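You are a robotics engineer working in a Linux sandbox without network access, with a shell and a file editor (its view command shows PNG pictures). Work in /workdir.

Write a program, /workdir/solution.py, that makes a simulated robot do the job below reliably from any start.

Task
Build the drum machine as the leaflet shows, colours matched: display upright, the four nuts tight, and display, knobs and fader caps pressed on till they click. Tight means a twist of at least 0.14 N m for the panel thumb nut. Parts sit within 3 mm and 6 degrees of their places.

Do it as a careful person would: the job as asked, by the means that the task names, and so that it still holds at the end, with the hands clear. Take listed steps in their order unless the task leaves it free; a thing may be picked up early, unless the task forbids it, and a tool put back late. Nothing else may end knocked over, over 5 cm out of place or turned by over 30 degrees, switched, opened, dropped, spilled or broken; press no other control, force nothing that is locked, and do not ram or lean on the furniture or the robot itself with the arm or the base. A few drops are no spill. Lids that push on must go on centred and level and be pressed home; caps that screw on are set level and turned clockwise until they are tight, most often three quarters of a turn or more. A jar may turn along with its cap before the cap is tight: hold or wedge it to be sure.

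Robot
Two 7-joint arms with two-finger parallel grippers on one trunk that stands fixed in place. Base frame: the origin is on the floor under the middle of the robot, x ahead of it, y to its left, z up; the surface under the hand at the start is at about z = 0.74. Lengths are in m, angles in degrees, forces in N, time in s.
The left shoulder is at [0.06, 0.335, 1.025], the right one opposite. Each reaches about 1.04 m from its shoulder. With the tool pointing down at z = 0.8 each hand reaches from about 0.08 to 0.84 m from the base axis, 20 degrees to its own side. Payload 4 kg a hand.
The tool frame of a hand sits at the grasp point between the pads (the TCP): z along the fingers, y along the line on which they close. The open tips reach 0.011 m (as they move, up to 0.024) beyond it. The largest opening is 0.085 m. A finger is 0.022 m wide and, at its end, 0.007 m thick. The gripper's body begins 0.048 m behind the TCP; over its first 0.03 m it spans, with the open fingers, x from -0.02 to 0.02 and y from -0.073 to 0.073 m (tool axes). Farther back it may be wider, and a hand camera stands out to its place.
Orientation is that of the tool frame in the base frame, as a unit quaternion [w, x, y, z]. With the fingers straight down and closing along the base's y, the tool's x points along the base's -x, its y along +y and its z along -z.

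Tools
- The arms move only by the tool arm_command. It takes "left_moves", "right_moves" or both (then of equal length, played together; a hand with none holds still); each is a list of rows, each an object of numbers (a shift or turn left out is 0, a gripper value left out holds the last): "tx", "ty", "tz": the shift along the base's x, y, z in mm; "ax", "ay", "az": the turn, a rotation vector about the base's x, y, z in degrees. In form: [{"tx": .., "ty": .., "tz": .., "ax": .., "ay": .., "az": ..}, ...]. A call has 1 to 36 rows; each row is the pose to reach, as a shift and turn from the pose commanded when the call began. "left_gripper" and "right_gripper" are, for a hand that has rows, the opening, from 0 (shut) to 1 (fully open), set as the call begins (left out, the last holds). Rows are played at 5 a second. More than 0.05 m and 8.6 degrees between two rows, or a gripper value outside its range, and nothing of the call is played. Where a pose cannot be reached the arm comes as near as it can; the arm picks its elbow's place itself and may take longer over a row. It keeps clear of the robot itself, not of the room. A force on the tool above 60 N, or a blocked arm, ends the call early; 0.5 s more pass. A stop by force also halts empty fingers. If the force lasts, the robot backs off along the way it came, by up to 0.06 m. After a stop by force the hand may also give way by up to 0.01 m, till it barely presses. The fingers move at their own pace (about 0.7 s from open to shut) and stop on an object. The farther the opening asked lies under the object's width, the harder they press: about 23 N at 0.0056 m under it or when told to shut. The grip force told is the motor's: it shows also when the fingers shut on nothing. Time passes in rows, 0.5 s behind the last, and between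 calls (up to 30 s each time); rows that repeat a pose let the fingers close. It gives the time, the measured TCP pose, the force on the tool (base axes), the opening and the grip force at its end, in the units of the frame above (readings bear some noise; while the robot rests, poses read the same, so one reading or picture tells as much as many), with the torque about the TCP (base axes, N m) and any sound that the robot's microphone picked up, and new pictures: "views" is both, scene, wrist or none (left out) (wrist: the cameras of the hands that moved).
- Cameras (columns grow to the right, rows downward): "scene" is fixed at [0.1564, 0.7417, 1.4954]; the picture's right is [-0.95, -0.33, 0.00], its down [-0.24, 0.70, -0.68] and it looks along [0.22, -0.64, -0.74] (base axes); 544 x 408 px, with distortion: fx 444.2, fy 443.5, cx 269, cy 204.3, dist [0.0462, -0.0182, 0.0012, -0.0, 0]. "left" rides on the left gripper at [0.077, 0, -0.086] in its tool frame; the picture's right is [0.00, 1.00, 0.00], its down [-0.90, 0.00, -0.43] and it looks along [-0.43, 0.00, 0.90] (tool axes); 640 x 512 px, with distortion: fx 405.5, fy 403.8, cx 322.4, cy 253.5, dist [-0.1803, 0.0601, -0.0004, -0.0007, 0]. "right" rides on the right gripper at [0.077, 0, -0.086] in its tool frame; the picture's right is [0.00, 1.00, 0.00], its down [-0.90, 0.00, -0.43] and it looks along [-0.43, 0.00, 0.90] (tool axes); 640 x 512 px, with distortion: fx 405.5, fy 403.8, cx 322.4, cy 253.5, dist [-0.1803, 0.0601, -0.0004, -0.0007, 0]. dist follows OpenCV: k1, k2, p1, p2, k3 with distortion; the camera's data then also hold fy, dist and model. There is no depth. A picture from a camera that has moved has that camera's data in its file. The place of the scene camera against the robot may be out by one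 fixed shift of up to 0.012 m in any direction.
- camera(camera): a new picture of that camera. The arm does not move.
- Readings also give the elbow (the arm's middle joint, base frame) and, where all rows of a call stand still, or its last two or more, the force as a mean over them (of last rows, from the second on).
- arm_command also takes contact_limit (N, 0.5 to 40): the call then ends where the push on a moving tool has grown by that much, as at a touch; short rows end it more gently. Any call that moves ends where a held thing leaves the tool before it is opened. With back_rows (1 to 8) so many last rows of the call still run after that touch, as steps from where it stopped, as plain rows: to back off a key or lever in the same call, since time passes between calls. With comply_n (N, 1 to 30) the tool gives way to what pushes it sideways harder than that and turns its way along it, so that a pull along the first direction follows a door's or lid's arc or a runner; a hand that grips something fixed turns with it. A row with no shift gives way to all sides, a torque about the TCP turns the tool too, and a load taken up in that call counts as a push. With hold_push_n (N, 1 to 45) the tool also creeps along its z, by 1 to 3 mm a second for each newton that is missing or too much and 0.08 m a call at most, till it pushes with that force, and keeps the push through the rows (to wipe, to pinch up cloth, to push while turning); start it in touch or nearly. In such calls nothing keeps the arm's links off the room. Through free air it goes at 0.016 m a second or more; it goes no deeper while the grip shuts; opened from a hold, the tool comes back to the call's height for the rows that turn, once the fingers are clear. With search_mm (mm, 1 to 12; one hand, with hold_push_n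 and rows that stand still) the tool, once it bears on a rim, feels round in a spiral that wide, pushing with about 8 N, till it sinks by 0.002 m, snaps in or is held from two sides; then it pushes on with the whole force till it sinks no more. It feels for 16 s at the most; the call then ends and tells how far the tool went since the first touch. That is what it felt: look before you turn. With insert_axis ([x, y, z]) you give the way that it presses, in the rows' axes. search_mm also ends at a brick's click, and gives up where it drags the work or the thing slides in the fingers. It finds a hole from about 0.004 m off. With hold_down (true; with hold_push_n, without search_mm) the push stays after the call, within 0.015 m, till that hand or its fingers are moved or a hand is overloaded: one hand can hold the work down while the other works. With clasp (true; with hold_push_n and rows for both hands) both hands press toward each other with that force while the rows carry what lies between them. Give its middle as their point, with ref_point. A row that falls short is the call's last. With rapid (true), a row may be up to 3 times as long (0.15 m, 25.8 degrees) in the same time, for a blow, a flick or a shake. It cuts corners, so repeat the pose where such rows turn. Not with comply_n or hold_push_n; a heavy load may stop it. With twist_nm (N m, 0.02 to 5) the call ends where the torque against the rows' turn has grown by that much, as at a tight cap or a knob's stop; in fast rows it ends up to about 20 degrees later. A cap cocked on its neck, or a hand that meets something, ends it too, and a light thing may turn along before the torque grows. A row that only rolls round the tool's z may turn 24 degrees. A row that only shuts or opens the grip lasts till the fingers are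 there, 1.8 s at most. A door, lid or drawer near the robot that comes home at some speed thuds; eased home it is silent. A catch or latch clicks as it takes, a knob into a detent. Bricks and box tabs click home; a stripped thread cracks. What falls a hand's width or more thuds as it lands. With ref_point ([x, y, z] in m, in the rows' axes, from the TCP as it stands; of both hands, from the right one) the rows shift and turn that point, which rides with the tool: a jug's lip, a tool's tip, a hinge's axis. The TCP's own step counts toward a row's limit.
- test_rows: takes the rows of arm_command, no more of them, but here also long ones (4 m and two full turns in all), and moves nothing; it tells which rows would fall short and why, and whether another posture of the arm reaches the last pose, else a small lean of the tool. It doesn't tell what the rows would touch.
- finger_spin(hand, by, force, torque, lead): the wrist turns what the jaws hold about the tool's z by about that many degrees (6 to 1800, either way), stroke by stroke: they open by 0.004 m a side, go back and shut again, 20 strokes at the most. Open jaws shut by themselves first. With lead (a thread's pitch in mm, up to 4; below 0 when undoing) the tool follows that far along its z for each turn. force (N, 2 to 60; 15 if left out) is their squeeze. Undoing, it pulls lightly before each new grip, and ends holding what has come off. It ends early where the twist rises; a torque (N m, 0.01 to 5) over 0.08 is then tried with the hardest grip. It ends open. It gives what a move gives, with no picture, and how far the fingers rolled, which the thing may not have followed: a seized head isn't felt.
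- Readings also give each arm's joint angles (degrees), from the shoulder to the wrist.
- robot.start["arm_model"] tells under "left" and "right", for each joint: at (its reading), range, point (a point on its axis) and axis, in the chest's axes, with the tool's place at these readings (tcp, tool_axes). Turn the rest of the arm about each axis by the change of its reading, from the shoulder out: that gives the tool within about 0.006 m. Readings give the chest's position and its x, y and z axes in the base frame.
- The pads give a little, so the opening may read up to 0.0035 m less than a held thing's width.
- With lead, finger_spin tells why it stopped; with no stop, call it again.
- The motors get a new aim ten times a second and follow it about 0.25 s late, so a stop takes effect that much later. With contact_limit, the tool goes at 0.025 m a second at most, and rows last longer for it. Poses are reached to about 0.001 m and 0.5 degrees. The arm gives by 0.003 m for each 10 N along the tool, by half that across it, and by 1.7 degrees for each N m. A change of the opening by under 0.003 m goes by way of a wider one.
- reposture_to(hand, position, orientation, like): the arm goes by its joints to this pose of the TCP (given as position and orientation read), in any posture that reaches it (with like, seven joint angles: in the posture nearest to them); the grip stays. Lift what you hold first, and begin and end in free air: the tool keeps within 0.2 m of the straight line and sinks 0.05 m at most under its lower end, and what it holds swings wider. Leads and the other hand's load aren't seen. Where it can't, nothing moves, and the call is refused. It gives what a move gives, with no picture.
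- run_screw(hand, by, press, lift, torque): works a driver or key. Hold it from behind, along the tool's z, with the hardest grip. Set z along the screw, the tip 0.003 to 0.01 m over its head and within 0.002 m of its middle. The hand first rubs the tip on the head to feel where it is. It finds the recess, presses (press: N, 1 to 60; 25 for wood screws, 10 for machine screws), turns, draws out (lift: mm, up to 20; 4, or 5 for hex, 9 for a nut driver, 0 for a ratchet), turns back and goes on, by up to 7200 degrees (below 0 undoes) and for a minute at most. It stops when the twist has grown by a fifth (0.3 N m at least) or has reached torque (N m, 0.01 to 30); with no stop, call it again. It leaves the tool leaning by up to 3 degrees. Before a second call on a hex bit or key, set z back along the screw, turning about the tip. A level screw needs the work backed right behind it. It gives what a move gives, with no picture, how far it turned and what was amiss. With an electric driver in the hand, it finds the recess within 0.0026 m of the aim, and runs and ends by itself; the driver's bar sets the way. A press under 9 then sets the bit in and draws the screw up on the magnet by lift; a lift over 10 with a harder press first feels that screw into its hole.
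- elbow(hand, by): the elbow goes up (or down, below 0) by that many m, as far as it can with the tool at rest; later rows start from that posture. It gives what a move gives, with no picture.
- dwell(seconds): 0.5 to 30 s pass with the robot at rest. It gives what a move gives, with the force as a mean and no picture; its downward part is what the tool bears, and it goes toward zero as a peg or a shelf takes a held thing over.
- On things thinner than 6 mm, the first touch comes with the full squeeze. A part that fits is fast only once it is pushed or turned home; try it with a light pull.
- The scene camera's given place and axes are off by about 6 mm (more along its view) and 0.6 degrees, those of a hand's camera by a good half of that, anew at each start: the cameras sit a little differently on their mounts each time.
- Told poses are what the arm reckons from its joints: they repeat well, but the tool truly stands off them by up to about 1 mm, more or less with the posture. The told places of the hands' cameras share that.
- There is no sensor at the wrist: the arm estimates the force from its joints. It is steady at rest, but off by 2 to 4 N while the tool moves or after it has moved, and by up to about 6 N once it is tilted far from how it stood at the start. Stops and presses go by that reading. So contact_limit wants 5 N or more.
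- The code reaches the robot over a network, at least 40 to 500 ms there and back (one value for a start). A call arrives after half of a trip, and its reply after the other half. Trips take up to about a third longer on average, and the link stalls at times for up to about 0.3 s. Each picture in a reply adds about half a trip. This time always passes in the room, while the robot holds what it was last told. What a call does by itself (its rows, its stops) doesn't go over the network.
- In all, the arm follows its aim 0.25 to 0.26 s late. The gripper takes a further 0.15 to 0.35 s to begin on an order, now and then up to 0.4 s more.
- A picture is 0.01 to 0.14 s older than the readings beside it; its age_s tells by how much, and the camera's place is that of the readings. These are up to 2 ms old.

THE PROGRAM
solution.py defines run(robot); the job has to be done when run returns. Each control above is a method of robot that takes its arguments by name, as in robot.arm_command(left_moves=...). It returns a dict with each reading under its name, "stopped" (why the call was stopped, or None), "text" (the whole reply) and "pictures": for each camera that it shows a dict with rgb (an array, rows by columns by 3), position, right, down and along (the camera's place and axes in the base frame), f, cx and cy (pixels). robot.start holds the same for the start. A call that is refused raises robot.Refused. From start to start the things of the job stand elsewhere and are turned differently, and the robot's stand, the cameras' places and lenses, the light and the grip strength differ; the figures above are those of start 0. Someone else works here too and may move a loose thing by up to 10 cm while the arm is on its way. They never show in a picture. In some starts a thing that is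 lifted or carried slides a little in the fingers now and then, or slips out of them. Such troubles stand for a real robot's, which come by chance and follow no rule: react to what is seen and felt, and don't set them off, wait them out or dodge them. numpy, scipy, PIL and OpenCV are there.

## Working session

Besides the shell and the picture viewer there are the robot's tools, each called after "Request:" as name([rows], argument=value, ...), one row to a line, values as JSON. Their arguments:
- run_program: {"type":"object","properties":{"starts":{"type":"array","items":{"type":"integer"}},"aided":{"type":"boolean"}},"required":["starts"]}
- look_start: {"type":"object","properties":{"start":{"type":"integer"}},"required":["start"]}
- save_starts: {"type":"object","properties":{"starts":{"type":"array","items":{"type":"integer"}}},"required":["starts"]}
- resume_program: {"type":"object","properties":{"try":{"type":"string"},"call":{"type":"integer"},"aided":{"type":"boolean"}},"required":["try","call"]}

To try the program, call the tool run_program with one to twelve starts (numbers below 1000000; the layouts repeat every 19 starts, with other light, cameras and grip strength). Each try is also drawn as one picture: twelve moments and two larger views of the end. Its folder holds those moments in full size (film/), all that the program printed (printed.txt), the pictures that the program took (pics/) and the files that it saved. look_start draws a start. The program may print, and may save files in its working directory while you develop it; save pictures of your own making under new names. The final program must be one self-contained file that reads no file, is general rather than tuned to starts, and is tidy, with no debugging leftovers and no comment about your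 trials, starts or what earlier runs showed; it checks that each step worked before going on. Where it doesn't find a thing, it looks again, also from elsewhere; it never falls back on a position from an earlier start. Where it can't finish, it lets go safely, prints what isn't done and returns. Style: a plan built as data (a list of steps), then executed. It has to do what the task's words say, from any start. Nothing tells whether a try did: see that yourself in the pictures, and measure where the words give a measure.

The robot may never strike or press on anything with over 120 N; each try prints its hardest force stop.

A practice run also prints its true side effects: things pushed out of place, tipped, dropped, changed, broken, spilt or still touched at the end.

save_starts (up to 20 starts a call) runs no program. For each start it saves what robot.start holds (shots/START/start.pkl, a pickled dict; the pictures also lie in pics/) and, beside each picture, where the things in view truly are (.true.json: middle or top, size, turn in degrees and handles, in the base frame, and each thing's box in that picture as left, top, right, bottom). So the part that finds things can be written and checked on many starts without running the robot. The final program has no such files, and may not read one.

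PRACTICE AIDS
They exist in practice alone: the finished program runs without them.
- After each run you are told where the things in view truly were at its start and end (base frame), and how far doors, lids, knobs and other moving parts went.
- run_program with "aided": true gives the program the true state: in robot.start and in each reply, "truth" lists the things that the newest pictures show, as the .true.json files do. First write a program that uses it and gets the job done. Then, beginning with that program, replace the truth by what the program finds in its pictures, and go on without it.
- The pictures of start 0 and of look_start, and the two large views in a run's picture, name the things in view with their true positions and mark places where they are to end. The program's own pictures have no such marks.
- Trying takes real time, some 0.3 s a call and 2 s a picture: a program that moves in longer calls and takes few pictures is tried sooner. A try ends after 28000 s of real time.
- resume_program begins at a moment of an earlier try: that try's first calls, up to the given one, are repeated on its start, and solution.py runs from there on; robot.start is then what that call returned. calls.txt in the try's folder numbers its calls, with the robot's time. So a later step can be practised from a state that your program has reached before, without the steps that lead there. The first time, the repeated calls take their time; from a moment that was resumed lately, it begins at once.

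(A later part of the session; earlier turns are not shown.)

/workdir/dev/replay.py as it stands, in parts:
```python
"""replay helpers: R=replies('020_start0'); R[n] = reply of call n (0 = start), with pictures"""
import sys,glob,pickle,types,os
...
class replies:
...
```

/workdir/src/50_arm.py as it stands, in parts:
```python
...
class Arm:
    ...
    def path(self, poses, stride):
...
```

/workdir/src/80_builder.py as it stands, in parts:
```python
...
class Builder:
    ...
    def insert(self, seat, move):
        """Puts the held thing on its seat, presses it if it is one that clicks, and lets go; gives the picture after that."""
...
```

```bash
cd /workdir; wc runs/020_start*/log.txt; cut -c1-230 runs/020_start10/log.txt | grep -v "sight_loose\|sight_deck\|seen " | head -220
```

```text
  274  4351 25812 runs/020_start0/log.txt
  307  4444 26789 runs/020_start10/log.txt
  173  2497 14693 runs/020_start3/log.txt
  110  1387  8123 runs/020_start8/log.txt
  864 12679 75417 total
[0 #0] STEP survey the bench
[46 #11] STEP calibrate the right camera
[71 #16]   cam [-2.4, -0.9, 2.2, 0.5, -0.1, 0.3]
[71 #16] STEP calibrate the left camera
[98 #22]   cam [2.4, 1.0, 4.2, -0.4, -0.2, -0.2]
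[98 #22] STEP spot the small parts
[98 #22]   case [681.6, -9.4, 748.7] hd-89.5 t0.0 stock 19: k20@465,177 k16@432,-152 k15@483,-101 k15@485,-265 r35@524,178 r32@579,355 r26@447,177 r20@472,-351 o35@535,115 o34@474,275 y34@453,341 y34@480,70 y20@522,-150 y18@470,19
[98 #22] STEP bring the case within reach
[132 #31]     grasped w0.018
[149 #39]     grasped w0.026
[166 #47]     grasped w0.0029
[184 #53]     measure s0.80 [-1.9, 4.7, -0.9] hd0.6 t0.0
[184 #53] !! SETBACK the case is still too far away
[196 #56]     grasped w0.018
[213 #64]     grasped w0.0033
[229 #70]     measure s0.75 [-1.6, 5.3, -0.2] hd0.9 t0.0
[229 #70] STEP find the front of the case
[242 #74]   lettering True
[242 #74] STEP put the board in place
[251 #77]     measure s0.73 [0.1, -0.1, -0.1] hd-0.0 t0.0
[251 #77]   plan  board [700, 280, 775] t0: left seat cost0.3 w0.057/0.065 lean0
[261 #80]     grasped w0.0572
[266 #82]     in_hand s0.66 [0.1, -0.8, 0.2] hd0.1 t0.1
[266 #82]     in_hand s0.66 [0.1, -0.8, 3.2] hd0.1 t0.1
[267 #83]     in_hand s0.67 [0.1, -0.8, 0.3] hd0.1 t0.1
[267 #83]     in_hand s0.67 [0.1, -0.8, 3.3] hd0.1 t0.1
[269 #84]     arm_comma left {'contact_limit': 9} [621.4, -0.9, 810.9] F [-0.8, -1.1, -1.1] w 0.0572 ["stopped in row 4 (left hand): the force on the tool changed by as much as was asked; the commanded pose now lies on the row's l
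[271 #85]     arm_comma left {'contact_limit': 9} [620.9, -1.3, 805.8] F [-2.2, -1.5, -1.6] w 0.0572 ["stopped in row 5 (left hand): the force on the tool changed by as much as was asked; the commanded pose now lies on the row's l
[281 #86]     arm_comma left {'hold_push_n': 10, 'search_mm': 3} [617.6, 0.3, 783.0] F [-1.2, -0.6, 0.3] w 0.0568 ['the left tool went since the first touch: [-0.0032, 0.0015, -0.0028]', 'stopped in row 8 (left hand): it sank and 
[281 #86]     lowered True [-0.9, -2.4, 0.7] hd-0.1 t1.3 F[-1.2, -0.6, 0.3]
[295 #91]     measure s0.76 [-0.6, -2.3, 0.7] hd0.1 t0.1
[295 #91] !! SETBACK the board is not in its place
[303 #94]     measure s0.73 [-0.1, -1.5, 0.3] hd0.0 t0.0
[303 #94] STEP put the rear red pad in place
[312 #96]   plan red pad [578, 356, 759] t0: left seat cost0.2 w0.026/0.034 lean0
[320 #99]     grasped w0.026
[325 #101]     in_hand s0.64 [-0.0, 1.8, -1.6] hd0.0 t0.3
[325 #101]     in_hand s0.48 [0.0, -0.4, 0.8] hd0.0 t0.5
[328 #102]     arm_comma left {'contact_limit': 9} [616.7, 64.1, 800.4] F [-1.3, 0.9, 0.2] w 0.026 ["stopped in row 10 (left hand): the force on the tool changed by as much as was asked; the commanded pose now lies on the row's li
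[329 #103]     arm_comma left {'contact_limit': 9} [617.1, 64.2, 800.0] F [-1.4, 0.0, 0.9] w 0.026 ["stopped in row 2 (left hand): the force on the tool changed by as much as was asked; the commanded pose now lies on the row's lin
[333 #104]     arm_comma left {'hold_push_n': 10, 'search_mm': 3} [617.2, 64.9, 794.1] F [-0.1, -0.8, 1.4] w 0.026 ['the left tool went since the first touch: [0.0003, 0.0006, -0.0056]', 'stopped in row 8 (left hand): it sank and 
[333 #104]     lowered True [0.6, -0.8, 0.2] hd-0.0 t0.4 F[-0.1, -0.8, 1.4]
[336 #106]     check s0.55 [0.1, -0.8, 0.1] hd0.3 t0.0
[336 #106] STEP put the rear orange pad in place
[344 #108]   plan orange pad [541, 246, 759] t0: left seat cost0.3 w0.026/0.034 lean0
[354 #111]     grasped w0.026
[359 #113]     in_hand s0.65 [0.0, 2.2, -1.3] hd0.0 t0.1
[359 #113]     in_hand s0.45 [0.0, 0.6, 1.1] hd0.0 t2.9
[362 #114]     arm_comma left {'contact_limit': 9} [618.8, 19.4, 799.7] F [-1.3, -1.0, 1.1] w 0.026 ["stopped in row 11 (left hand): the force on the tool changed by as much as was asked; the commanded pose now lies on the row's l
[366 #116]     arm_comma left {'hold_push_n': 10, 'search_mm': 3} [618.1, 19.9, 794.3] F [-0.1, -0.3, 0.9] w 0.026 ['the left tool went since the first touch: [-0.0008, 0.0008, -0.005]', 'stopped in row 8 (left hand): it sank and 
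[366 #116]     lowered True [-0.1, -1.3, 0.3] hd-0.0 t1.3 F[-0.1, -0.3, 0.9]
[369 #118]     check s0.75 [0.1, -0.2, -0.0] hd1.2 t0.0
[369 #118] STEP put the rear yellow pad in place
[377 #120]   plan yellow pad [479, 71, 759] t0: left seat cost0.3 w0.026/0.034 lean0
[388 #123]     grasped w0.026
[392 #125]     in_hand s0.72 [0.0, 0.6, -0.4] hd-0.0 t0.4
[392 #125]     in_hand s0.49 [-0.0, 0.9, 1.7] hd-0.0 t6.1
[412 #127]     arm_comma left {'hold_push_n': 10, 'search_mm': 3} [619.6, -20.8, 793.4] F [-5.5, 0.4, 4.4] w 0.026 ['the left tool went since the first touch: [-0.0003, 0.0025, -0.0001]']
[412 #127]     lowered True [-0.5, 2.4, -0.5] hd0.2 t0.6 F[-5.5, 0.4, 4.4]
[415 #129]     check s0.78 [0.0, 2.3, -0.3] hd0.5 t0.0
[423 #131] STEP put the front red pad in place
[431 #133]   plan red pad [522, 179, 759] t0: left seat cost0.3 w0.026/0.034 lean0
[440 #136]     grasped w0.026
[444 #138]     in_hand s0.58 [0.2, -0.0, -0.8] hd0.0 t1.1
[444 #138]     in_hand s0.58 [0.2, -0.0, 2.2] hd0.0 t1.1
[447 #139]     lowered True [0.4, 0.2, 0.1] hd-0.2 t0.2 F[-0.7, -2.3, 1.1]
[450 #141]     check s0.78 [-0.1, 0.3, 0.6] hd0.6 t0.0
[450 #141] STEP put the front orange pad in place
[460 #143]   plan orange pad [475, 275, 759] t0: none
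[477 #148]   plan orange pad [475, 275, 759] t0: left seat cost1.7 w0.026/0.034 lean0
[486 #151]     grasped w0.026
[491 #153]     in_hand s0.73 [-2.2, -0.0, -1.2] hd0.0 t0.9
[491 #153]     in_hand s0.44 [-0.6, 0.0, 0.6] hd0.0 t2.6
[494 #154]     arm_comma left {'contact_limit': 9} [576.4, 21.1, 799.7] F [-1.9, -0.1, 0.9] w 0.026 ["stopped in row 10 (left hand): the force on the tool changed by as much as was asked; the commanded pose now lies on the row's l
[496 #155]     arm_comma left {'contact_limit': 9} [576.4, 21.1, 799.9] F [-2.3, -0.1, 1.5] w 0.026 ["stopped in row 2 (left hand): the force on the tool changed by as much as was asked; the commanded pose now lies on the row's li
[498 #156]     arm_comma left {'hold_push_n': 10, 'search_mm': 3} [575.4, 21.3, 794.2] F [-1.3, -0.3, 0.0] w 0.026 ['the left tool went since the first touch: [-0.0006, 0.0005, -0.0056]', 'stopped in row 8 (left hand): it sank and
[498 #156]     lowered True [0.2, 0.0, 0.5] hd-0.6 t0.1 F[-1.3, -0.3, 0.0]
[502 #158]     check s0.84 [-0.2, 0.3, 0.1] hd-0.3 t0.0
[502 #158] STEP put the front yellow pad in place
[511 #160]   plan yellow pad [451, 343, 755] t17: left seat cost3.7 w0.026/0.034 lean17
[515 #162]     reposture left  [443.3, 343.6, 901.2] F [-1.8, -0.8, -0.9] w 0.0851 []
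[521 #165]     grasped w0.0264
[528 #168]     reposture left  [576.5, -23.0, 896.3] F [-0.5, 0.3, -0.4] w 0.026 []
[530 #169]     in_hand s0.69 [0.0, -1.1, -1.3] hd0.0 t0.2
[530 #169]     in_hand s0.59 [-0.0, 1.1, 1.5] hd0.0 t4.9
[533 #170]     arm_comma left {'contact_limit': 9} [575.5, -22.8, 798.3] F [-2.4, -0.2, 0.8] w 0.026 ["stopped in row 11 (left hand): the force on the tool changed by as much as was asked; the commanded pose now lies on the row's 
[534 #171]     lowered True [0.4, 0.3, 1.3] hd-0.5 t0.3 F[-3.5, 0.2, 3.5]
[537 #173]     check s0.75 [-0.2, 0.9, 0.2] hd-0.2 t0.0
[537 #173] STEP put the display in place
[553 #176]   plan  display [452, 178, 753] t18: right seat cost0.8 w0.022/0.030 lean18
[563 #179]     grasped w0.022
[576 #182]     reposture right  [673.6, -73.2, 896.7] F [-0.1, 0.4, -0.4] w 0.022 []
[578 #183]     in_hand s0.81 [0.0, -0.6, -0.5] hd0.0 t1.1
[578 #183]     in_hand s0.70 [-0.8, -0.6, 1.8] hd0.0 t2.4
[581 #184]     arm_comma right {'contact_limit': 9} [673.7, -75.0, 797.3] F [1.0, 0.8, 3.3] w 0.022 ["stopped in row 9 (right hand): the force on the tool changed by as much as was asked; the commanded pose now lies on the row's l
[588 #186]     arm_comma right {'hold_push_n': 10, 'search_mm': 3} [673.3, -74.5, 792.0] F [-0.4, 0.0, 1.8] w 0.022 ['the right tool went since the first touch: [-0.0003, -0.0001, -0.0053]', 'heard: snap', 'stopped in row 8 (right
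[588 #186]     lowered True [0.3, 0.8, 1.2] hd-0.3 t0.7 F[-0.4, 0.0, 1.8]
[591 #188] STEP put the panel in place
[602 #191]     measure s0.79 [-0.4, -1.3, -0.2] hd0.1 t0.0
[602 #191]   plan  panel [697, -300, 776] t0: right seat cost0.4 w0.016/0.024 lean0
[613 #194]     grasped w0.0152
[618 #196]     in_hand s0.78 [0.4, 1.4, -0.1] hd-0.1 t0.1
[618 #196]     in_hand s0.78 [0.4, 1.4, 2.9] hd-0.1 t0.1
[619 #197]     in_hand s0.78 [0.4, 1.4, -0.1] hd-0.1 t0.1
[619 #197]     in_hand s0.78 [0.4, 1.4, 2.9] hd-0.1 t0.1
[622 #198]     lowered True [-0.9, -0.8, 14.3] hd-0.1 t0.1 F[-2.5, 0.1, 3.8]
[637 #203]     measure s0.87 [-1.1, -0.3, 14.3] hd-0.2 t0.1
[647 #206]     arm_comma right {'hold_push_n': 8} [649.6, -4.4, 801.5] F [-1.7, 0.3, 8.0] w 0.0 []
[658 #210]     measure s0.90 [1.1, 0.2, -14.0] hd0.3 t0.1
[658 #210] STEP put the rear left nut in place
[674 #213]   plan yellow nut [794, 60, 754] t0: left stage [512.0, 166.0, 749.2] hd-15.0 t0.0 cost1.1 w0.019/0.028 lean15
[685 #216]     grasped w0.0185
[702 #223]   plan yellow nut [512, 167, 754] t0: left seat cost0.1 w0.019/0.027 lean0
[711 #226]     grasped w0.0196
[716 #228]     in_hand s0.78 [-2.3, 0.1, 0.2] hd0.0 t1.1
[716 #228]     in_hand s0.42 [-1.5, 0.0, -4.5] hd-0.0 t0.7
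[719 #229]     arm_comma left {'contact_limit': 9} [696.6, 108.0, 813.3] F [-0.7, -0.7, 0.8] w 0.0196 ["stopped in row 10 (left hand): the force on the tool changed by as much as was asked; the commanded pose now lies on the row's
[720 #230]     arm_comma left {'contact_limit': 9} [696.8, 107.6, 813.2] F [-1.4, -0.1, 0.7] w 0.0196 ["stopped in row 3 (left hand): the force on the tool changed by as much as was asked; the commanded pose now lies on the row's 
[725 #231]     arm_comma left {'hold_push_n': 10, 'search_mm': 3} [693.3, 107.6, 806.4] F [1.0, -0.6, 0.8] w 0.0196 ['the left tool went since the first touch: [-0.0038, -0.0004, -0.0066]', 'stopped in row 8 (left hand): it sank a
[725 #231]     lowered True [-0.5, -0.2, 1.5] hd0.1 t0.7 F[1.0, -0.6, 0.8]
[728 #233]     check s0.76 [-0.9, -0.3, 2.6] hd3.3 t0.0
[728 #233] STEP secure the rear left nut
[736 #236]     grasped w0.0185
[799 #237]     finger_sp left  [693.6, 107.7, 806.0] F [-0.3, -1.3, 1.1] w 0.0284 ['fingers rolled: 900.0', 'strokes: 6']
[858 #238]     finger_sp left  [692.9, 107.7, 803.7] F [-1.4, -0.1, 0.0] w 0.0284 ['fingers rolled: 720.0', 'strokes: 5']
[922 #239]     finger_sp left  [693.4, 107.5, 802.0] F [-0.4, -1.4, 0.2] w 0.0284 ['fingers rolled: 553.0', 'strokes: 6', 'stopped: the twist at the wrist rose to the torque asked for']
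[924 #241] STEP put the front left nut in place
[934 #243]   plan yellow nut [470, 20, 754] t0: left seat cost0.0 w0.019/0.027 lean0
[941 #246]     grasped w0.0185
[946 #248]     in_hand s0.73 [-2.0, -0.0, -0.9] hd0.0 t2.0
[946 #248]     in_hand s0.35 [-3.2, -0.1, -3.4] hd-0.0 t9.4
[948 #249]     arm_comma left {'contact_limit': 9} [551.1, 104.3, 813.5] F [-0.8, -0.1, 1.5] w 0.0185 ["stopped in row 9 (left hand): the force on the tool changed by as much as was asked; the commanded pose now lies on the row's 
[950 #250]     arm_comma left {'contact_limit': 9} [551.4, 103.9, 813.8] F [-0.8, 0.2, 0.9] w 0.0185 ["stopped in row 2 (left hand): the force on the tool changed by as much as was asked; the commanded pose now lies on the row's l
[953 #251]     arm_comma left {'hold_push_n': 10, 'search_mm': 3} [549.8, 104.0, 808.2] F [-0.4, -0.7, 0.9] w 0.0185 ['the left tool went since the first touch: [-0.0016, 0.0001, -0.0054]', 'stopped in row 8 (left hand): it sank a
[953 #251]     lowered True [-0.2, -0.2, 3.6] hd-0.1 t0.3 F[-0.4, -0.7, 0.9]
[956 #253]     check s0.76 [-0.9, -0.1, 2.2] hd2.5 t0.0
[956 #253] STEP secure the front left nut
[963 #256]     grasped w0.0196
[1026 #257]     finger_sp left  [549.9, 103.7, 806.4] F [0.4, -0.8, 0.4] w 0.0297 ['fingers rolled: 900.0', 'strokes: 6']
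[1098 #258]     finger_sp left  [549.0, 104.0, 806.4] F [-0.1, -0.2, 0.1] w 0.0288 ['fingers rolled: 900.0', 'strokes: 6']
[1139 #259]     finger_sp left  [549.2, 104.3, 806.4] F [-0.9, -1.7, -0.1] w 0.0288 ['fingers rolled: 366.0', 'strokes: 4', 'stopped: the twist at the wrist rose to the torque asked for']
[1142 #261] STEP put the front right nut in place
[1158 #265]   plan yellow nut [444, -228, 745] t0: left seat cost0.3 w0.019/0.027 lean0
[1167 #268]     grasped w0.0185
[1171 #270]     in_hand s0.84 [1.3, 0.4, -1.2] hd0.0 t0.5
[1171 #270]     in_hand s0.71 [1.7, 0.5, 1.5] hd-0.0 t0.5
[1174 #271]     lowered True [-0.3, 0.5, 4.0] hd-0.2 t0.2 F[0.9, 0.0, 2.5]
[1177 #273]     check s0.74 [1.8, 0.8, 1.1] hd6.9 t0.0
[1177 #273] STEP secure the front right nut
[1184 #276]     grasped w0.0185
[1244 #277]     finger_sp left  [555.0, -119.9, 805.8] F [0.4, -1.5, -0.5] w 0.0284 ['fingers rolled: 770.0', 'strokes: 5']
[1316 #278]     finger_sp left  [555.5, -120.0, 805.3] F [-0.1, -1.7, -0.6] w 0.0288 ['fingers rolled: 900.0', 'strokes: 6']
[1370 #279]     finger_sp left  [555.0, -119.7, 804.4] F [-1.5, -1.6, -0.6] w 0.0288 ['fingers rolled: 515.0', 'strokes: 5', 'stopped: the twist at the wrist rose to the torque asked for']
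[1373 #281] STEP put the rear right nut in place
[1390 #284]   plan yellow nut [804, 14, 748] t48: left stage [517.6, 170.0, 760.3] hd90.0 t90.0 cost1.7 w0.019/0.028 lean19
[1408 #288]     grasped w0.0185
[1433 #296]   plan yellow nut [524, 170, 757] t91: right stage [505.6, 170.0, 758.9] hd90.0 t90.0 cost0.5 w0.019/0.028 lean1
[1440 #299]     grasped w0.0185
[1457 #306]   plan yellow nut [512, 171, 757] t91: left stage [512.0, 170.0, 752.9] hd-30.0 t0.0 cost1.4 w0.019/0.028 lean38
[1473 #310]     grasped w0.0185
[1502 #318]   plan yellow nut [513, 171, 755] t0: right seat cost0.2 w0.019/0.027 lean0
[1510 #321]     grasped w0.0185
[1515 #323]     in_hand s0.76 [-0.8, -0.6, -3.0] hd-0.0 t1.8
[1515 #323]     in_hand s0.76 [-0.8, -0.6, -0.0] hd0.0 t1.8
[1518 #324]     lowered True [0.5, 0.2, 5.5] hd0.2 t0.2 F[-0.4, 0.3, 3.8]
[1521 #326]     check s0.63 [0.4, 0.4, 5.8] hd-1.2 t0.0
[1533 #329] STEP secure the rear right nut
[1541 #332]     grasped w0.0196
[1604 #333]     finger_sp right  [699.9, -116.9, 804.9] F [1.0, 1.1, -0.1] w 0.0293 ['fingers rolled: 900.0', 'strokes: 6']
[1667 #334]     finger_sp right  [700.6, -116.8, 803.1] F [1.3, 0.1, -1.1] w 0.0284 ['fingers rolled: 880.0', 'strokes: 6']
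[1719 #335]     finger_sp right  [699.4, -116.9, 802.2] F [0.9, 0.5, 0.2] w 0.0284 ['fingers rolled: 429.0', 'strokes: 5', 'stopped: the twist at the wrist rose to the torque asked for']
[1721 #337] STEP put the red knob in place
[1731 #339]   plan red knob [472, -352, 758] t0: right stage [504.0, -146.0, 749.2] hd30.0 t0.0 cost0.6 w0.018/0.026 lean0
[1742 #342]     grasped w0.0172
[1768 #350]   plan red knob [504, -145, 757] t0: left seat cost0.0 w0.018/0.026 lean0
[1776 #353]     grasped w0.018
[1781 #355]     in_hand s0.64 [-1.7, -0.4, -0.5] hd0.0 t0.4
[1781 #355]     in_hand s0.43 [-3.1, -0.7, 1.0] hd0.0 t11.6
[1784 #356]     lowered True [1.1, 0.9, 0.9] hd0.2 t0.1 F[-2.1, -2.1, 2.3]
[1786 #357]     arm_comma left {'hold_push_n': 13} [669.3, 70.1, 806.0] F [-6.7, -1.6, 12.2] w 0.018 ['heard: snap']
[1790 #359] STEP put the yellow knob in place
[1790 #359]   plan yellow knob [512, -191, 757] t0: left seat cost0.6 w0.018/0.026 lean0
[1798 #362]     grasped w0.0172
[1803 #364]     in_hand s0.59 [-0.8, -0.9, 0.7] hd0.0 t1.2
[1803 #364]     in_hand s0.33 [0.0, -0.7, 4.1] hd0.0 t7.7
[1806 #365]     lowered True [-0.1, -0.2, 0.8] hd-0.3 t0.1 F[0.6, -1.8, 2.3]
[1808 #366]     arm_comma left {'hold_push_n': 13} [669.9, 35.1, 805.8] F [-4.9, 0.4, 12.8] w 0.0172 ['heard: snap']
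[1812 #368] STEP put the green knob in place
[1827 #371]   plan green knob [425, -342, 749] t0: right seat cost0.8 w0.018/0.026 lean0
[1836 #374]     grasped w0.0172
[1842 #376]     in_hand s0.54 [-0.7, -0.4, -2.1] hd-0.0 t1.5
[1842 #376]     in_hand s0.50 [0.2, -0.7, 3.3] hd-0.0 t4.6
[1845 #377]     lowered True [0.4, -0.0, 3.1] hd-0.0 t0.1 F[0.0, 0.3, 1.1]
[1847 #378]     arm_comma right {'hold_push_n': 13} [670.7, 0.8, 806.7] F [-4.9, -1.6, 12.7] w 0.0172 ['heard: snap']
[1851 #380] STEP put the blue knob in place
[1857 #382]   plan blue knob [505, -26, 758] t0: right seat cost0.4 w0.018/0.026 lean0
[1866 #385]     grasped w0.0176
[1870 #387]     in_hand s0.54 [0.2, -0.3, -2.1] hd0.0 t3.9
[1870 #387]     in_hand s0.53 [0.8, -0.2, 2.5] hd0.0 t0.2
[1873 #388]     lowered True [-0.1, -0.2, 2.1] hd-0.3 t0.3 F[0.6, -0.8, 1.1]
[1876 #389]     arm_comma right {'hold_push_n': 13} [671.3, -33.8, 806.0] F [-3.7, -3.3, 12.1] w 0.0176 ['heard: snap']
[1879 #391] STEP put the left fader cap in place
[1887 #393]   plan  fader cap [483, -101, 756] t0: right seat cost0.3 w0.020/0.028 lean0
[1897 #396]     grasped w0.02
[1901 #398]     in_hand s0.87 [-1.4, -0.3, -2.6] hd-0.0 t0.8
[1901 #398]     in_hand s0.87 [-1.4, -0.3, 0.4] hd-0.0 t0.8
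[1904 #399]     lowered True [0.6, -0.1, 2.8] hd-0.2 t0.3 F[0.8, -1.3, 1.5]
[1906 #400]     arm_comma right {'hold_push_n': 15} [586.1, -54.0, 805.7] F [-2.9, -3.0, 14.0] w 0.02 ['heard: snap']
[1910 #402] STEP put the middle fader cap in place
[1918 #404]   plan  fader cap [431, -152, 747] t0: right seat cost0.4 w0.020/0.028 lean0
[1925 #407]     grasped w0.02
[1930 #409]     in_hand s0.77 [0.8, 0.4, -2.7] hd-0.0 t0.6
[1930 #409]     in_hand s0.77 [0.7, 0.4, 0.5] hd0.0 t0.6
[1933 #410]     lowered True [-0.8, -0.1, 2.9] hd0.0 t0.2 F[0.3, 1.1, 1.1]
[1935 #411]     arm_comma right {'hold_push_n': 15} [614.6, -75.0, 806.1] F [-3.3, -1.2, 13.9] w 0.02 ['heard: snap']
[1938 #413] STEP put the right fader cap in place
[1946 #415]   plan  fader cap [485, -265, 756] t0: right seat cost0.1 w0.020/0.028 lean0
[1954 #418]     grasped w0.02
[1958 #420]     in_hand s0.88 [-1.4, -0.4, -1.4] hd0.0 t0.5
[1958 #420]     in_hand s0.64 [-1.6, -0.5, 2.5] hd0.0 t13.4
```

```bash
cd /workdir; cut -c1-200 runs/020_start3/log.txt | grep -v "sight_loose\|sight_deck\|seen " | sed 's/"stopped in row.*//' | head -120; cut -c1-200 runs/020_start8/log.txt | grep -v "sight_loose\|sight_deck\|seen " | sed 's/"stopped in row.*//'
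```

```text
[0 #0] STEP survey the bench
[44 #11] STEP calibrate the right camera
[68 #16]   cam [0.6, -0.1, -3.5, 0.0, -0.1, 0.3]
[68 #16] STEP calibrate the left camera
[95 #22]   cam [1.9, 2.1, -1.0, -0.1, 0.2, 0.1]
[95 #22] STEP spot the small parts
[95 #22]   case [620.7, 5.5, 748.7] hd-94.6 t0.0 stock 19: k28@340,107 k17@370,-148 k15@391,-304 k15@462,-206 k11@541,-128 r35@419,401 r34@397,-49 r20@494,-146 o35@347,222 o33@438,345 y34@381,300 y33@
[95 #22] STEP bring the case within reach
[95 #22] STEP find the front of the case
[102 #23]   lettering True
[102 #23] STEP put the board in place
[110 #26]     measure s0.72 [0.7, -0.1, -0.7] hd0.1 t0.0
[110 #26]   plan  board [601, 281, 775] t0: left seat cost0.2 w0.057/0.065 lean0
[120 #29]     grasped w0.0568
[124 #31]     in_hand s0.54 [0.4, -0.8, 0.1] hd-0.0 t0.2
[124 #31]     in_hand s0.54 [0.4, -0.8, 3.1] hd-0.0 t0.2
[126 #32]     in_hand s0.54 [0.4, -0.8, 0.1] hd-0.0 t0.2
[126 #32]     in_hand s0.54 [0.4, -0.8, 3.1] hd-0.0 t0.2
[127 #33]     arm_comma left {'contact_limit': 9} [615.7, 11.1, 810.7] F [-2.4, 0.3, 1.1] w 0.0568 [
[130 #34]     lowered True [-0.1, 0.5, 0.5] hd0.1 t0.3 F[-3.3, -3.1, 0.0]
[142 #39]     measure s0.71 [-0.7, 0.8, 1.1] hd-0.0 t0.2
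[142 #39] STEP put the rear red pad in place
[150 #41]   plan red pad [396, -49, 759] t0: left seat cost0.1 w0.026/0.034 lean0
[157 #44]     grasped w0.026
[161 #46]     in_hand s0.56 [-0.5, 1.7, -1.2] hd0.0 t0.7
[161 #46]     in_hand s0.42 [-0.4, -0.9, 1.8] hd0.0 t6.2
[164 #47]     arm_comma left {'contact_limit': 9} [623.3, 78.0, 801.6] F [-1.9, -0.2, 1.5] w 0.026 [
[166 #48]     arm_comma left {'contact_limit': 9} [622.7, 77.9, 801.1] F [-2.1, 0.4, 1.7] w 0.026 [
[169 #49]     arm_comma left {'hold_push_n': 10, 'search_mm': 3} [620.4, 77.4, 794.1] F [-1.1, 0.7, 1.3] w 0.026 ['the left tool went since the first touch: [-0.0025, -0.0005, -0.0066]', 'stopped in r
[169 #49]     lowered True [-0.3, 0.9, -0.3] hd0.3 t0.2 F[-1.1, 0.7, 1.3]
[172 #51]     check s0.54 [0.1, 1.2, -1.2] hd0.0 t0.0
[172 #51] STEP put the rear orange pad in place
[179 #53]   plan orange pad [438, 346, 759] t0: left seat cost0.2 w0.026/0.034 lean0
[187 #56]     grasped w0.026
[192 #58]     in_hand s0.58 [-0.5, 1.9, -0.6] hd0.0 t0.4
[192 #58]     in_hand s0.44 [-0.4, -1.9, 2.3] hd-0.0 t8.5
[197 #60]     arm_comma left {'hold_push_n': 10, 'search_mm': 3} [617.3, 32.5, 793.8] F [-1.1, -0.5, 1.9] w 0.026 ['the left tool went since the first touch: [-0.0003, 0.0006, -0.0054]', 'stopped in r
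[197 #60]     lowered True [-0.0, -1.2, -0.6] hd0.1 t0.1 F[-1.1, -0.5, 1.9]
[200 #62]     check s0.56 [0.8, -0.0, -0.1] hd0.2 t0.0
[200 #62] STEP put the rear yellow pad in place
[208 #64]   plan yellow pad [416, 129, 759] t0: left seat cost0.1 w0.026/0.034 lean0
[216 #67]     grasped w0.026
[220 #69]     in_hand s0.61 [0.4, -2.1, -1.5] hd-0.0 t0.5
[220 #69]     in_hand s0.36 [0.4, 1.7, 0.9] hd0.0 t0.9
[225 #71]     arm_comma left {'hold_push_n': 10, 'search_mm': 3} [613.9, -9.6, 794.7] F [0.1, -1.3, 2.2] w 0.026 ['the left tool went since the first touch: [-0.0003, -0.0007, -0.0051]', 'stopped in r
[225 #71]     lowered True [-0.3, 0.7, 0.4] hd0.1 t0.5 F[0.1, -1.3, 2.2]
[228 #73]     check s0.62 [0.1, 1.2, 2.0] hd0.1 t0.0
[228 #73] STEP put the front red pad in place
[237 #75]   plan red pad [419, 401, 759] t0: left seat cost0.2 w0.026/0.034 lean0
[246 #78]     grasped w0.026
[251 #80]     in_hand s0.52 [0.5, -1.7, -1.6] hd0.0 t0.8
[251 #80]     in_hand s0.49 [0.5, -1.2, 1.8] hd0.0 t1.2
[254 #81]     arm_comma left {'contact_limit': 9} [578.3, 81.5, 800.5] F [-2.0, -0.9, 0.6] w 0.026 [
[258 #83]     arm_comma left {'hold_push_n': 10, 'search_mm': 3} [576.7, 81.0, 794.7] F [-0.7, -0.8, 1.9] w 0.026 ['the left tool went since the first touch: [-0.0016, -0.0006, -0.0056]', 'stopped in 
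[258 #83]     lowered True [0.4, -0.1, 0.3] hd0.4 t1.1 F[-0.7, -0.8, 1.9]
[261 #85]     check s0.64 [-0.4, -0.4, -1.6] hd-0.0 t0.0
[261 #85] STEP put the front orange pad in place
[270 #87]   plan orange pad [346, 221, 754] t19: right seat cost2.4 w0.026/0.034 lean19
[287 #91]     grasped w0.026
[292 #93]     in_hand s0.65 [-0.3, -0.6, -1.4] hd-0.0 t1.2
[292 #93]     in_hand s0.65 [-0.3, -0.6, 1.6] hd-0.0 t1.2
[295 #94]     arm_comma right {'contact_limit': 9} [573.3, 37.0, 794.9] F [-1.1, -0.9, 2.3] w 0.026 [
[295 #94]     lowered True [-0.5, 0.0, 1.1] hd0.0 t0.0 F[-1.1, -0.9, 2.3]
[298 #96]     check s0.72 [1.0, -0.3, 0.7] hd-0.0 t0.0
[298 #96] STEP put the front yellow pad in place
[312 #99]   plan yellow pad [382, 300, 759] t0: left seat cost1.8 w0.026/0.034 lean0
[319 #102]     grasped w0.026
[324 #104]     in_hand s0.43 [-0.4, 1.6, -6.1] hd0.0 t8.9
[324 #104]     in_hand s0.58 [-0.5, 1.1, -2.1] hd-0.0 t0.2
[324 #104] !! SETBACK the pad has slipped in the fingers
[331 #107]     arm_comma left {'contact_limit': 9} [381.7, 299.2, 783.8] F [-0.9, -0.4, 0.4] w 0.026 [
[332 #108]     arm_comma left {'contact_limit': 9} [381.7, 299.2, 783.8] F [0.3, -0.3, 0.5] w 0.026 [
[342 #112]   plan yellow pad [382, 300, 759] t0: left seat cost1.6 w0.026/0.034 lean0
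[349 #115]     grasped w0.026
[354 #117]     in_hand s0.54 [0.5, -1.2, -1.0] hd0.0 t1.2
[354 #117]     in_hand s0.35 [0.5, -1.6, 1.4] hd0.0 t7.0
[357 #118]     lowered True [-0.4, -0.1, -0.2] hd-0.4 t0.3 F[-1.7, 0.3, 0.9]
[360 #120]     check s0.60 [0.6, 1.0, 1.2] hd-0.2 t0.0
[360 #120] STEP put the display in place
[379 #124]   plan  display [340, 108, 750] t89: right stage [420.6, 38.0, 760.1] hd-90.0 t90.0 cost0.2 w0.017/0.025 lean1
[386 #126]     reposture right  [341.3, 107.7, 897.1] F [0.8, 0.5, 0.9] w 0.0851 []
[392 #129]     grasped w0.0176
[411 #137]   plan  display [412, 38, 760] t94: right stage [412.0, 14.0, 752.1] hd-150.0 t0.0 cost2.8 w0.036/0.044 lean42
[421 #139]     reposture right  [367.0, 38.0, 896.4] F [-0.9, -0.4, 0.6] w 0.0851 []
[427 #142]     grasped w0.0361
[437 #145]     reposture right  [419.0, 1.9, 895.1] F [-1.6, -0.5, 0.1] w 0.0 ['heard: thud', 'stopped (right hand): the held thing left the tool; the commanded pose is now the measured one']
[441 #147]     arm_comma right {'contact_limit': 9} [418.6, 2.4, 789.0] F [0.4, -1.5, 2.7] w 0.0 [
[442 #148]     arm_comma right {'contact_limit': 9} [418.5, 2.5, 788.9] F [-0.4, -1.2, 2.0] w 0.0 [
[453 #152]   plan  display [400, 18, 757] t0: right seat cost0.3 w0.022/0.030 lean0
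[462 #155]     grasped w0.022
[466 #157]     in_hand s0.66 [-0.4, -0.1, -1.1] hd-0.0 t0.2
[466 #157]     in_hand s0.74 [-0.4, -0.1, 0.9] hd-0.0 t1.7
[469 #158]     lowered True [0.1, 0.5, 7.1] hd0.1 t0.2 F[-1.5, -1.8, 5.2]
[471 #159]     arm_comma right {'hold_push_n': 16} [661.6, -67.6, 791.9] F [-3.8, -2.8, 16.3] w 0.022 ['heard: snap']
[474 #161] STEP put the panel in place
[484 #164]     measure s0.80 [-0.6, -0.2, 0.4] hd-0.0 t0.0
[484 #164]   plan  panel [597, -299, 776] t0: right seat cost0.3 w0.016/0.024 lean0
[493 #167]     grasped w0.0152
[498 #169]     in_hand s0.82 [0.2, 2.1, -0.3] hd0.0 t0.3
[498 #169]     in_hand s0.82 [0.2, 2.1, 2.7] hd0.0 t0.3
[499 #170]     in_hand s0.82 [0.2, 2.1, -0.3] hd0.0 t0.3
[499 #170]     in_hand s0.82 [0.2, 2.1, 2.7] hd0.0 t0.3
[501 #171]     lowered True [0.2, -1.6, 12.2] hd0.1 t0.5 F[0.6, 0.9, -1.0]
[515 #176]     measure s0.92 [-0.3, -0.2, 0.6] hd0.0 t0.1
[515 #176] STEP put the rear left nut in place
[538 #181]   plan yellow nut [330, -83, 745] t0: left seat cost0.1 w0.019/0.027 lean0
[546 #184]     grasped w0.02
[551 #186]     in_hand s0.70 [-1.4, 0.4, -2.0] hd-0.0 t2.6
[551 #186]     in_hand s0.54 [-3.3, 1.5, 1.0] hd-0.0 t14.1
[557 #188]     arm_comma left {'hold_push_n': 10, 'search_mm': 3} [703.0, 111.8, 807.3] F [-0.8, -1.2, 2.5] w 0.0185 ['the left tool went since the first touch: [-0.0005, -0.0007, -0.0076]', 'stopped 
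[557 #188]     lowered True [1.2, -1.4, 2.2] hd0.1 t1.1 F[-0.8, -1.2, 2.5]
[560 #190]     check s0.64 [-1.4, 0.2, 1.9] hd-1.0 t0.0
[560 #190] STEP secure the rear left nut
[568 #193]     grasped w0.02
[631 #194]     finger_sp left  [700.6, 109.9, 805.7] F [-0.7, 1.1, 0.2] w 0.0297 ['fingers rolled: 900.0', 'strokes: 6']
[703 #195]     finger_sp left  [700.9, 110.3, 803.5] F [-2.2, -0.4, -0.2] w 0.0297 ['fingers rolled: 900.0', 'strokes: 6']
[753 #196]     finger_sp left  [700.7, 110.3, 802.3] F [-0.8, -0.8, -0.7] w 0.0304 ['fingers rolled: 394.0', 'strokes: 5', 'stopped: the twist at the wrist rose to the torque asked for']
[756 #198] STEP put the front left nut in place
[765 #200]   plan yellow nut [340, 68, 745] t178: none
[772 #202]   plan yellow nut [340, 68, 745] t178: none
[0 #0] STEP survey the bench
[49 #11] STEP calibrate the right camera
[77 #16]   cam [1.2, -1.6, -1.0, -0.2, 0.2, -0.2]
[77 #16] STEP calibrate the left camera
[106 #22]   cam [2.8, 0.6, 3.4, 0.4, -0.3, -0.1]
[106 #22] STEP spot the small parts
[106 #22]   case [592.0, 126.6, 748.7] hd-92.0 t0.0 stock 18: k14@329,155 k14@408,-210 k13@481,-129 r36@360,318 r35@374,240 r21@448,147 r19@439,16 o37@336,468 o33@440,524 y37@360,397 y33@389,173 y19@3
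[106 #22] STEP bring the case within reach
[106 #22] STEP find the front of the case
[114 #23]   lettering False
[114 #23] STEP put the board in place
[124 #26]     measure s0.68 [-0.6, 0.9, -0.2] hd-0.0 t0.0
[124 #26]   plan  board [600, 430, 776] t0: left seat cost0.7 w0.057/0.065 lean0
[135 #29]     grasped w0.0571
[141 #31]     arm_comma left  [595.2, 220.6, 836.0] F [0.8, 0.8, 0.7] w 0.0 ['stopped in row 19 (left hand): the held thing left the tool; the commanded pose is now the measured one']
[141 #31] !! SETBACK stopped in row 19 (left hand): the held thing left the tool; the commanded pose is now the measured one
[154 #35]     measure s0.06 [0.5, 0.0, -0.3] hd0.3 t2.1
[210 #48]     measure s0.62 [-0.6, 1.3, 1.2] hd-0.0 t0.1
[219 #51]     measure s0.61 [-1.4, 0.5, -0.5] hd-0.2 t0.0
[219 #51]   plan  board [584, 282, 790] t19: left seat cost0.3 w0.057/0.065 lean19
[229 #54]     grasped w0.0571
[235 #56]     in_hand s0.60 [-0.4, -0.7, -0.1] hd0.0 t0.0
[235 #56]     in_hand s0.60 [-0.4, -0.7, 2.9] hd0.0 t0.0
[237 #57]     in_hand s0.60 [-0.4, -0.7, -0.1] hd0.0 t0.1
[237 #57]     in_hand s0.60 [-0.4, -0.7, 2.9] hd0.0 t0.1
[240 #58]     lowered True [0.3, 0.3, 1.1] hd-0.1 t0.1 F[0.1, 1.1, 2.6]
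[257 #63]     measure s0.73 [-0.3, -0.1, 1.0] hd-0.2 t0.2
[257 #63] STEP put the rear red pad in place
[264 #65]   plan red pad [372, 238, 759] t0: left seat cost0.2 w0.026/0.034 lean0
[273 #68]     grasped w0.026
[278 #70]     in_hand s0.62 [0.5, 0.8, -1.3] hd-0.0 t1.0
[278 #70]     in_hand s0.39 [0.5, 1.5, 3.8] hd-0.0 t11.4
[281 #71]     lowered True [0.1, -0.6, 0.6] hd0.1 t0.2 F[1.4, 3.6, 1.6]
[285 #73]     check s0.65 [-0.9, 0.8, 0.4] hd-0.3 t0.0
[285 #73] STEP put the rear orange pad in place
[295 #75]   plan orange pad [439, 523, 760] t0: left seat cost0.3 w0.026/0.034 lean0
[305 #78]     grasped w0.026
[311 #80]     in_hand s0.60 [-0.4, 0.5, -1.1] hd-0.0 t0.9
[311 #80]     in_hand s0.60 [-0.4, 0.5, 1.9] hd-0.0 t0.9
[314 #81]     lowered True [-0.7, -0.3, 1.1] hd-0.2 t0.3 F[2.9, 3.5, 2.6]
[318 #83]     check s0.69 [-0.1, -0.9, -0.0] hd-0.6 t0.0
[318 #83] STEP put the rear yellow pad in place
[327 #85]   plan yellow pad [388, 171, 760] t0: left seat cost0.1 w0.026/0.034 lean0
[336 #88]     grasped w0.0264
[341 #90]     in_hand s0.49 [-0.0, 0.5, -1.7] hd-0.0 t0.4
[341 #90]     in_hand s0.49 [-0.0, 0.4, 1.3] hd-0.0 t0.5
[344 #91]     arm_comma left {'contact_limit': 9} [597.3, 140.4, 800.9] F [0.6, 2.7, 0.7] w 0.026 [
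[363 #93]     arm_comma left {'hold_push_n': 10, 'search_mm': 3} [599.0, 140.7, 795.6] F [-5.3, 4.7, 10.5] w 0.026 ['the left tool went since the first touch: [0.0017, 0.0, 0.0]']
[363 #93]     lowered True [0.5, -1.4, 1.1] hd1.7 t1.1 F[-5.3, 4.7, 10.5]
[367 #95]     check s0.56 [-3.5, 0.0, -7.3] hd0.4 t0.0
[376 #97] STEP put the front red pad in place
[385 #99]   plan red pad [357, 316, 757] t25: right seat cost1.4 w0.026/0.034 lean25
[403 #103]     grasped w0.026
[408 #105]     arm_comma right  [504.3, 171.2, 840.8] F [1.7, -2.8, -1.1] w 0.0 ['stopped in row 12 (right hand): the held thing left the tool; the commanded pose is now the measured one']
[408 #105] !! SETBACK stopped in row 12 (right hand): the held thing left the tool; the commanded pose is now the measured one
[430 #111]   plan red pad [441, 251, 758] t0: left seat cost0.9 w0.026/0.034 lean0
[448 #115]     grasped w0.026
[453 #117]     in_hand s0.55 [0.5, -0.3, -0.1] hd-0.0 t1.6
[453 #117]     in_hand s0.48 [0.4, -0.2, 3.0] hd-0.0 t0.7
[465 #119]     arm_comma left {'hold_push_n': 10, 'search_mm': 3} [636.8, 53.1, 794.1] F [-0.8, 4.0, 1.5] w 0.026 ['the left tool went since the first touch: [-0.0029, 0.0017, -0.0047]', 'stopped in r
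[465 #119]     lowered True [1.5, 1.8, -0.3] hd0.4 t1.4 F[-0.8, 4.0, 1.5]
[469 #121]     check s0.55 [0.6, 1.8, 1.2] hd-0.3 t0.0
[469 #121] STEP put the front orange pad in place
[479 #123]   plan orange pad [336, 465, 751] t0: left seat cost1.6 w0.026/0.034 lean0
[488 #126]     grasped w0.026
[494 #128]     in_hand s0.58 [-0.3, 0.4, -1.8] hd-0.0 t0.9
[494 #128]     in_hand s0.59 [-0.3, 0.4, 1.2] hd-0.0 t0.9
[498 #129]     arm_comma left {'contact_limit': 9} [639.2, 96.4, 799.8] F [1.5, 2.8, 2.2] w 0.026 [
[499 #130]     lowered True [0.4, -0.4, 2.5] hd0.1 t0.2 F[4.1, 3.8, 2.0]
[503 #132]     check s0.67 [0.4, -1.5, 1.1] hd-0.0 t0.0
[503 #132] STEP put the front yellow pad in place
[513 #134]   plan yellow pad [358, 395, 757] t35: none
[522 #136]   plan yellow pad [358, 395, 757] t35: none
[535 #139]     grasped w0.0184
[546 #144]   plan yellow pad [358, 395, 757] t35: none
[546 #144] !! SETBACK there is no room for the fingers
[546 #144]   plan yellow pad [358, 395, 757] t35: none
[546 #144] !! SETBACK there is no room for the fingers
[546 #144]   plan yellow pad [358, 395, 757] t35: none
[546 #144] !! SETBACK there is no room for the fingers
[546 #144]   plan yellow pad [358, 395, 757] t35: none
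[546 #144] !! SETBACK there is no room for the fingers
[546 #144]   plan yellow pad [358, 395, 757] t35: none
[546 #144] !! SETBACK there is no room for the fingers
[546 #144]   plan yellow pad [358, 395, 757] t35: none
[546 #144] !! SETBACK there is no room for the fingers
[557 #145] END cpu 28
```

```bash
cd /workdir; cat /tmp/t1.py; python3 - <<'E'
import sys; sys.path.insert(0,'dev')
from replay import *
R=replies('020_start0')
print(len(R.all))
for n in range(1,14):
    r=R.all[n]; print(n, r['time'], list(r['pictures']))
print(R.all[3]['text'])
E
wc -l runs/020_start0/calls.txt; cat runs/020_start0/pics/004_left.json
```

```text
import sys; sys.path.insert(0,'/workdir/dev')
from replay import *
m,b,p=state('020_start0',31); R=p.R; L=b.rig.arms[0]
print('old',np.round(twist_of(pickle.load(open('/workdir/dev/cl_fix0.pkl','rb'))[0])*[1e3,1e3,1e3,57.3,57.3,57.3],2), np.round(twist_of(pickle.load(open('/workdir/dev/cr_fix0.pkl','rb'))[0])*[1e3,1e3,1e3,57.3,57.3,57.3],2))
mv=b.carried; print('board',ps(mv.thing.pose)); print('want',ps(mv.thing.pose@mv.grip.pose@frame(DOWN)))
for n in range(27,36): print(n,ps(toolat(R,n,'left')@frame(DOWN)),R.all[n]['time'],[q['age_s'] for q in R.all[n]['pictures'].values()])
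for n in (27,31,32):
    v=viewat(R,n,L); print(n,'tool by cam',ps(inverse(toolat(R,n,'left'))@v.tool))
352
1 7.9 []
2 8.9 []
3 15.9 ['left']
4 19.5 ['left']
5 23.4 ['left']
6 27.0 ['left']
7 31.0 []
8 35.9 ['right']
9 39.4 ['right']
10 43.3 ['right']
11 46.9 ['right']
12 55.1 ['right']
13 59.5 ['right']
time: 15.9
left_position: [0.5749, 0.1389, 1.0613]
left_orientation: [0.001, 0.985, 0.002, 0.174]
left_contact_force: [-0.8, 1.2, 0.7]
left_mean force: [-0.83, 1.14, 0.77]
left_ft_torque: [-0.2, -0.16, 0.04]
left_grip_width: 0.0853
left_finger_force: 0.2
left_joint angles: [32.4, 20.0, 10.9, 82.9, 4.5, 59.0, -24.6]
left_elbow: [0.1849, 0.2569, 1.4197]
right_position: [0.3, -0.5801, 1.0303]
right_orientation: [-0.002, 0.924, -0.382, 0.002]
right_contact_force: [3.4, 2.4, 0.4]
right_mean force: [3.21, 2.19, 0.43]
right_ft_torque: [-0.39, 0.43, 0.0]
right_grip_width: 0.0853
right_finger_force: 0.2
right_joint angles: [-73.4, 8.6, -30.7, 101.6, 4.3, 71.0, -3.3]
right_elbow: [0.071, -0.3891, 1.4408]
left joints allow a turn about the tool's z of: [240.0, -200.0]
chest position: [-0.0, -0.0001, 1.0248]
chest axes: [[1.0, 0.0, 0.0], [0.0, 1.0, 0.0], [0.0, 0.0, 1.0]]
351 runs/020_start0/calls.txt
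{"position": [0.6181, 0.1392, 1.1682], "right": [0.0008, -1.0, 0.0028], "down": [-0.9957, -0.0005, 0.0926], "along": [-0.0926, -0.0028, -0.9957], "f": 405.5, "cx": 322.4, "cy": 253.5, "fy": 403.8, "dist": [-0.1803, 0.0601, -0.0004, -0.0007, 0], "model": "radial", "age_s": 0.099}
```

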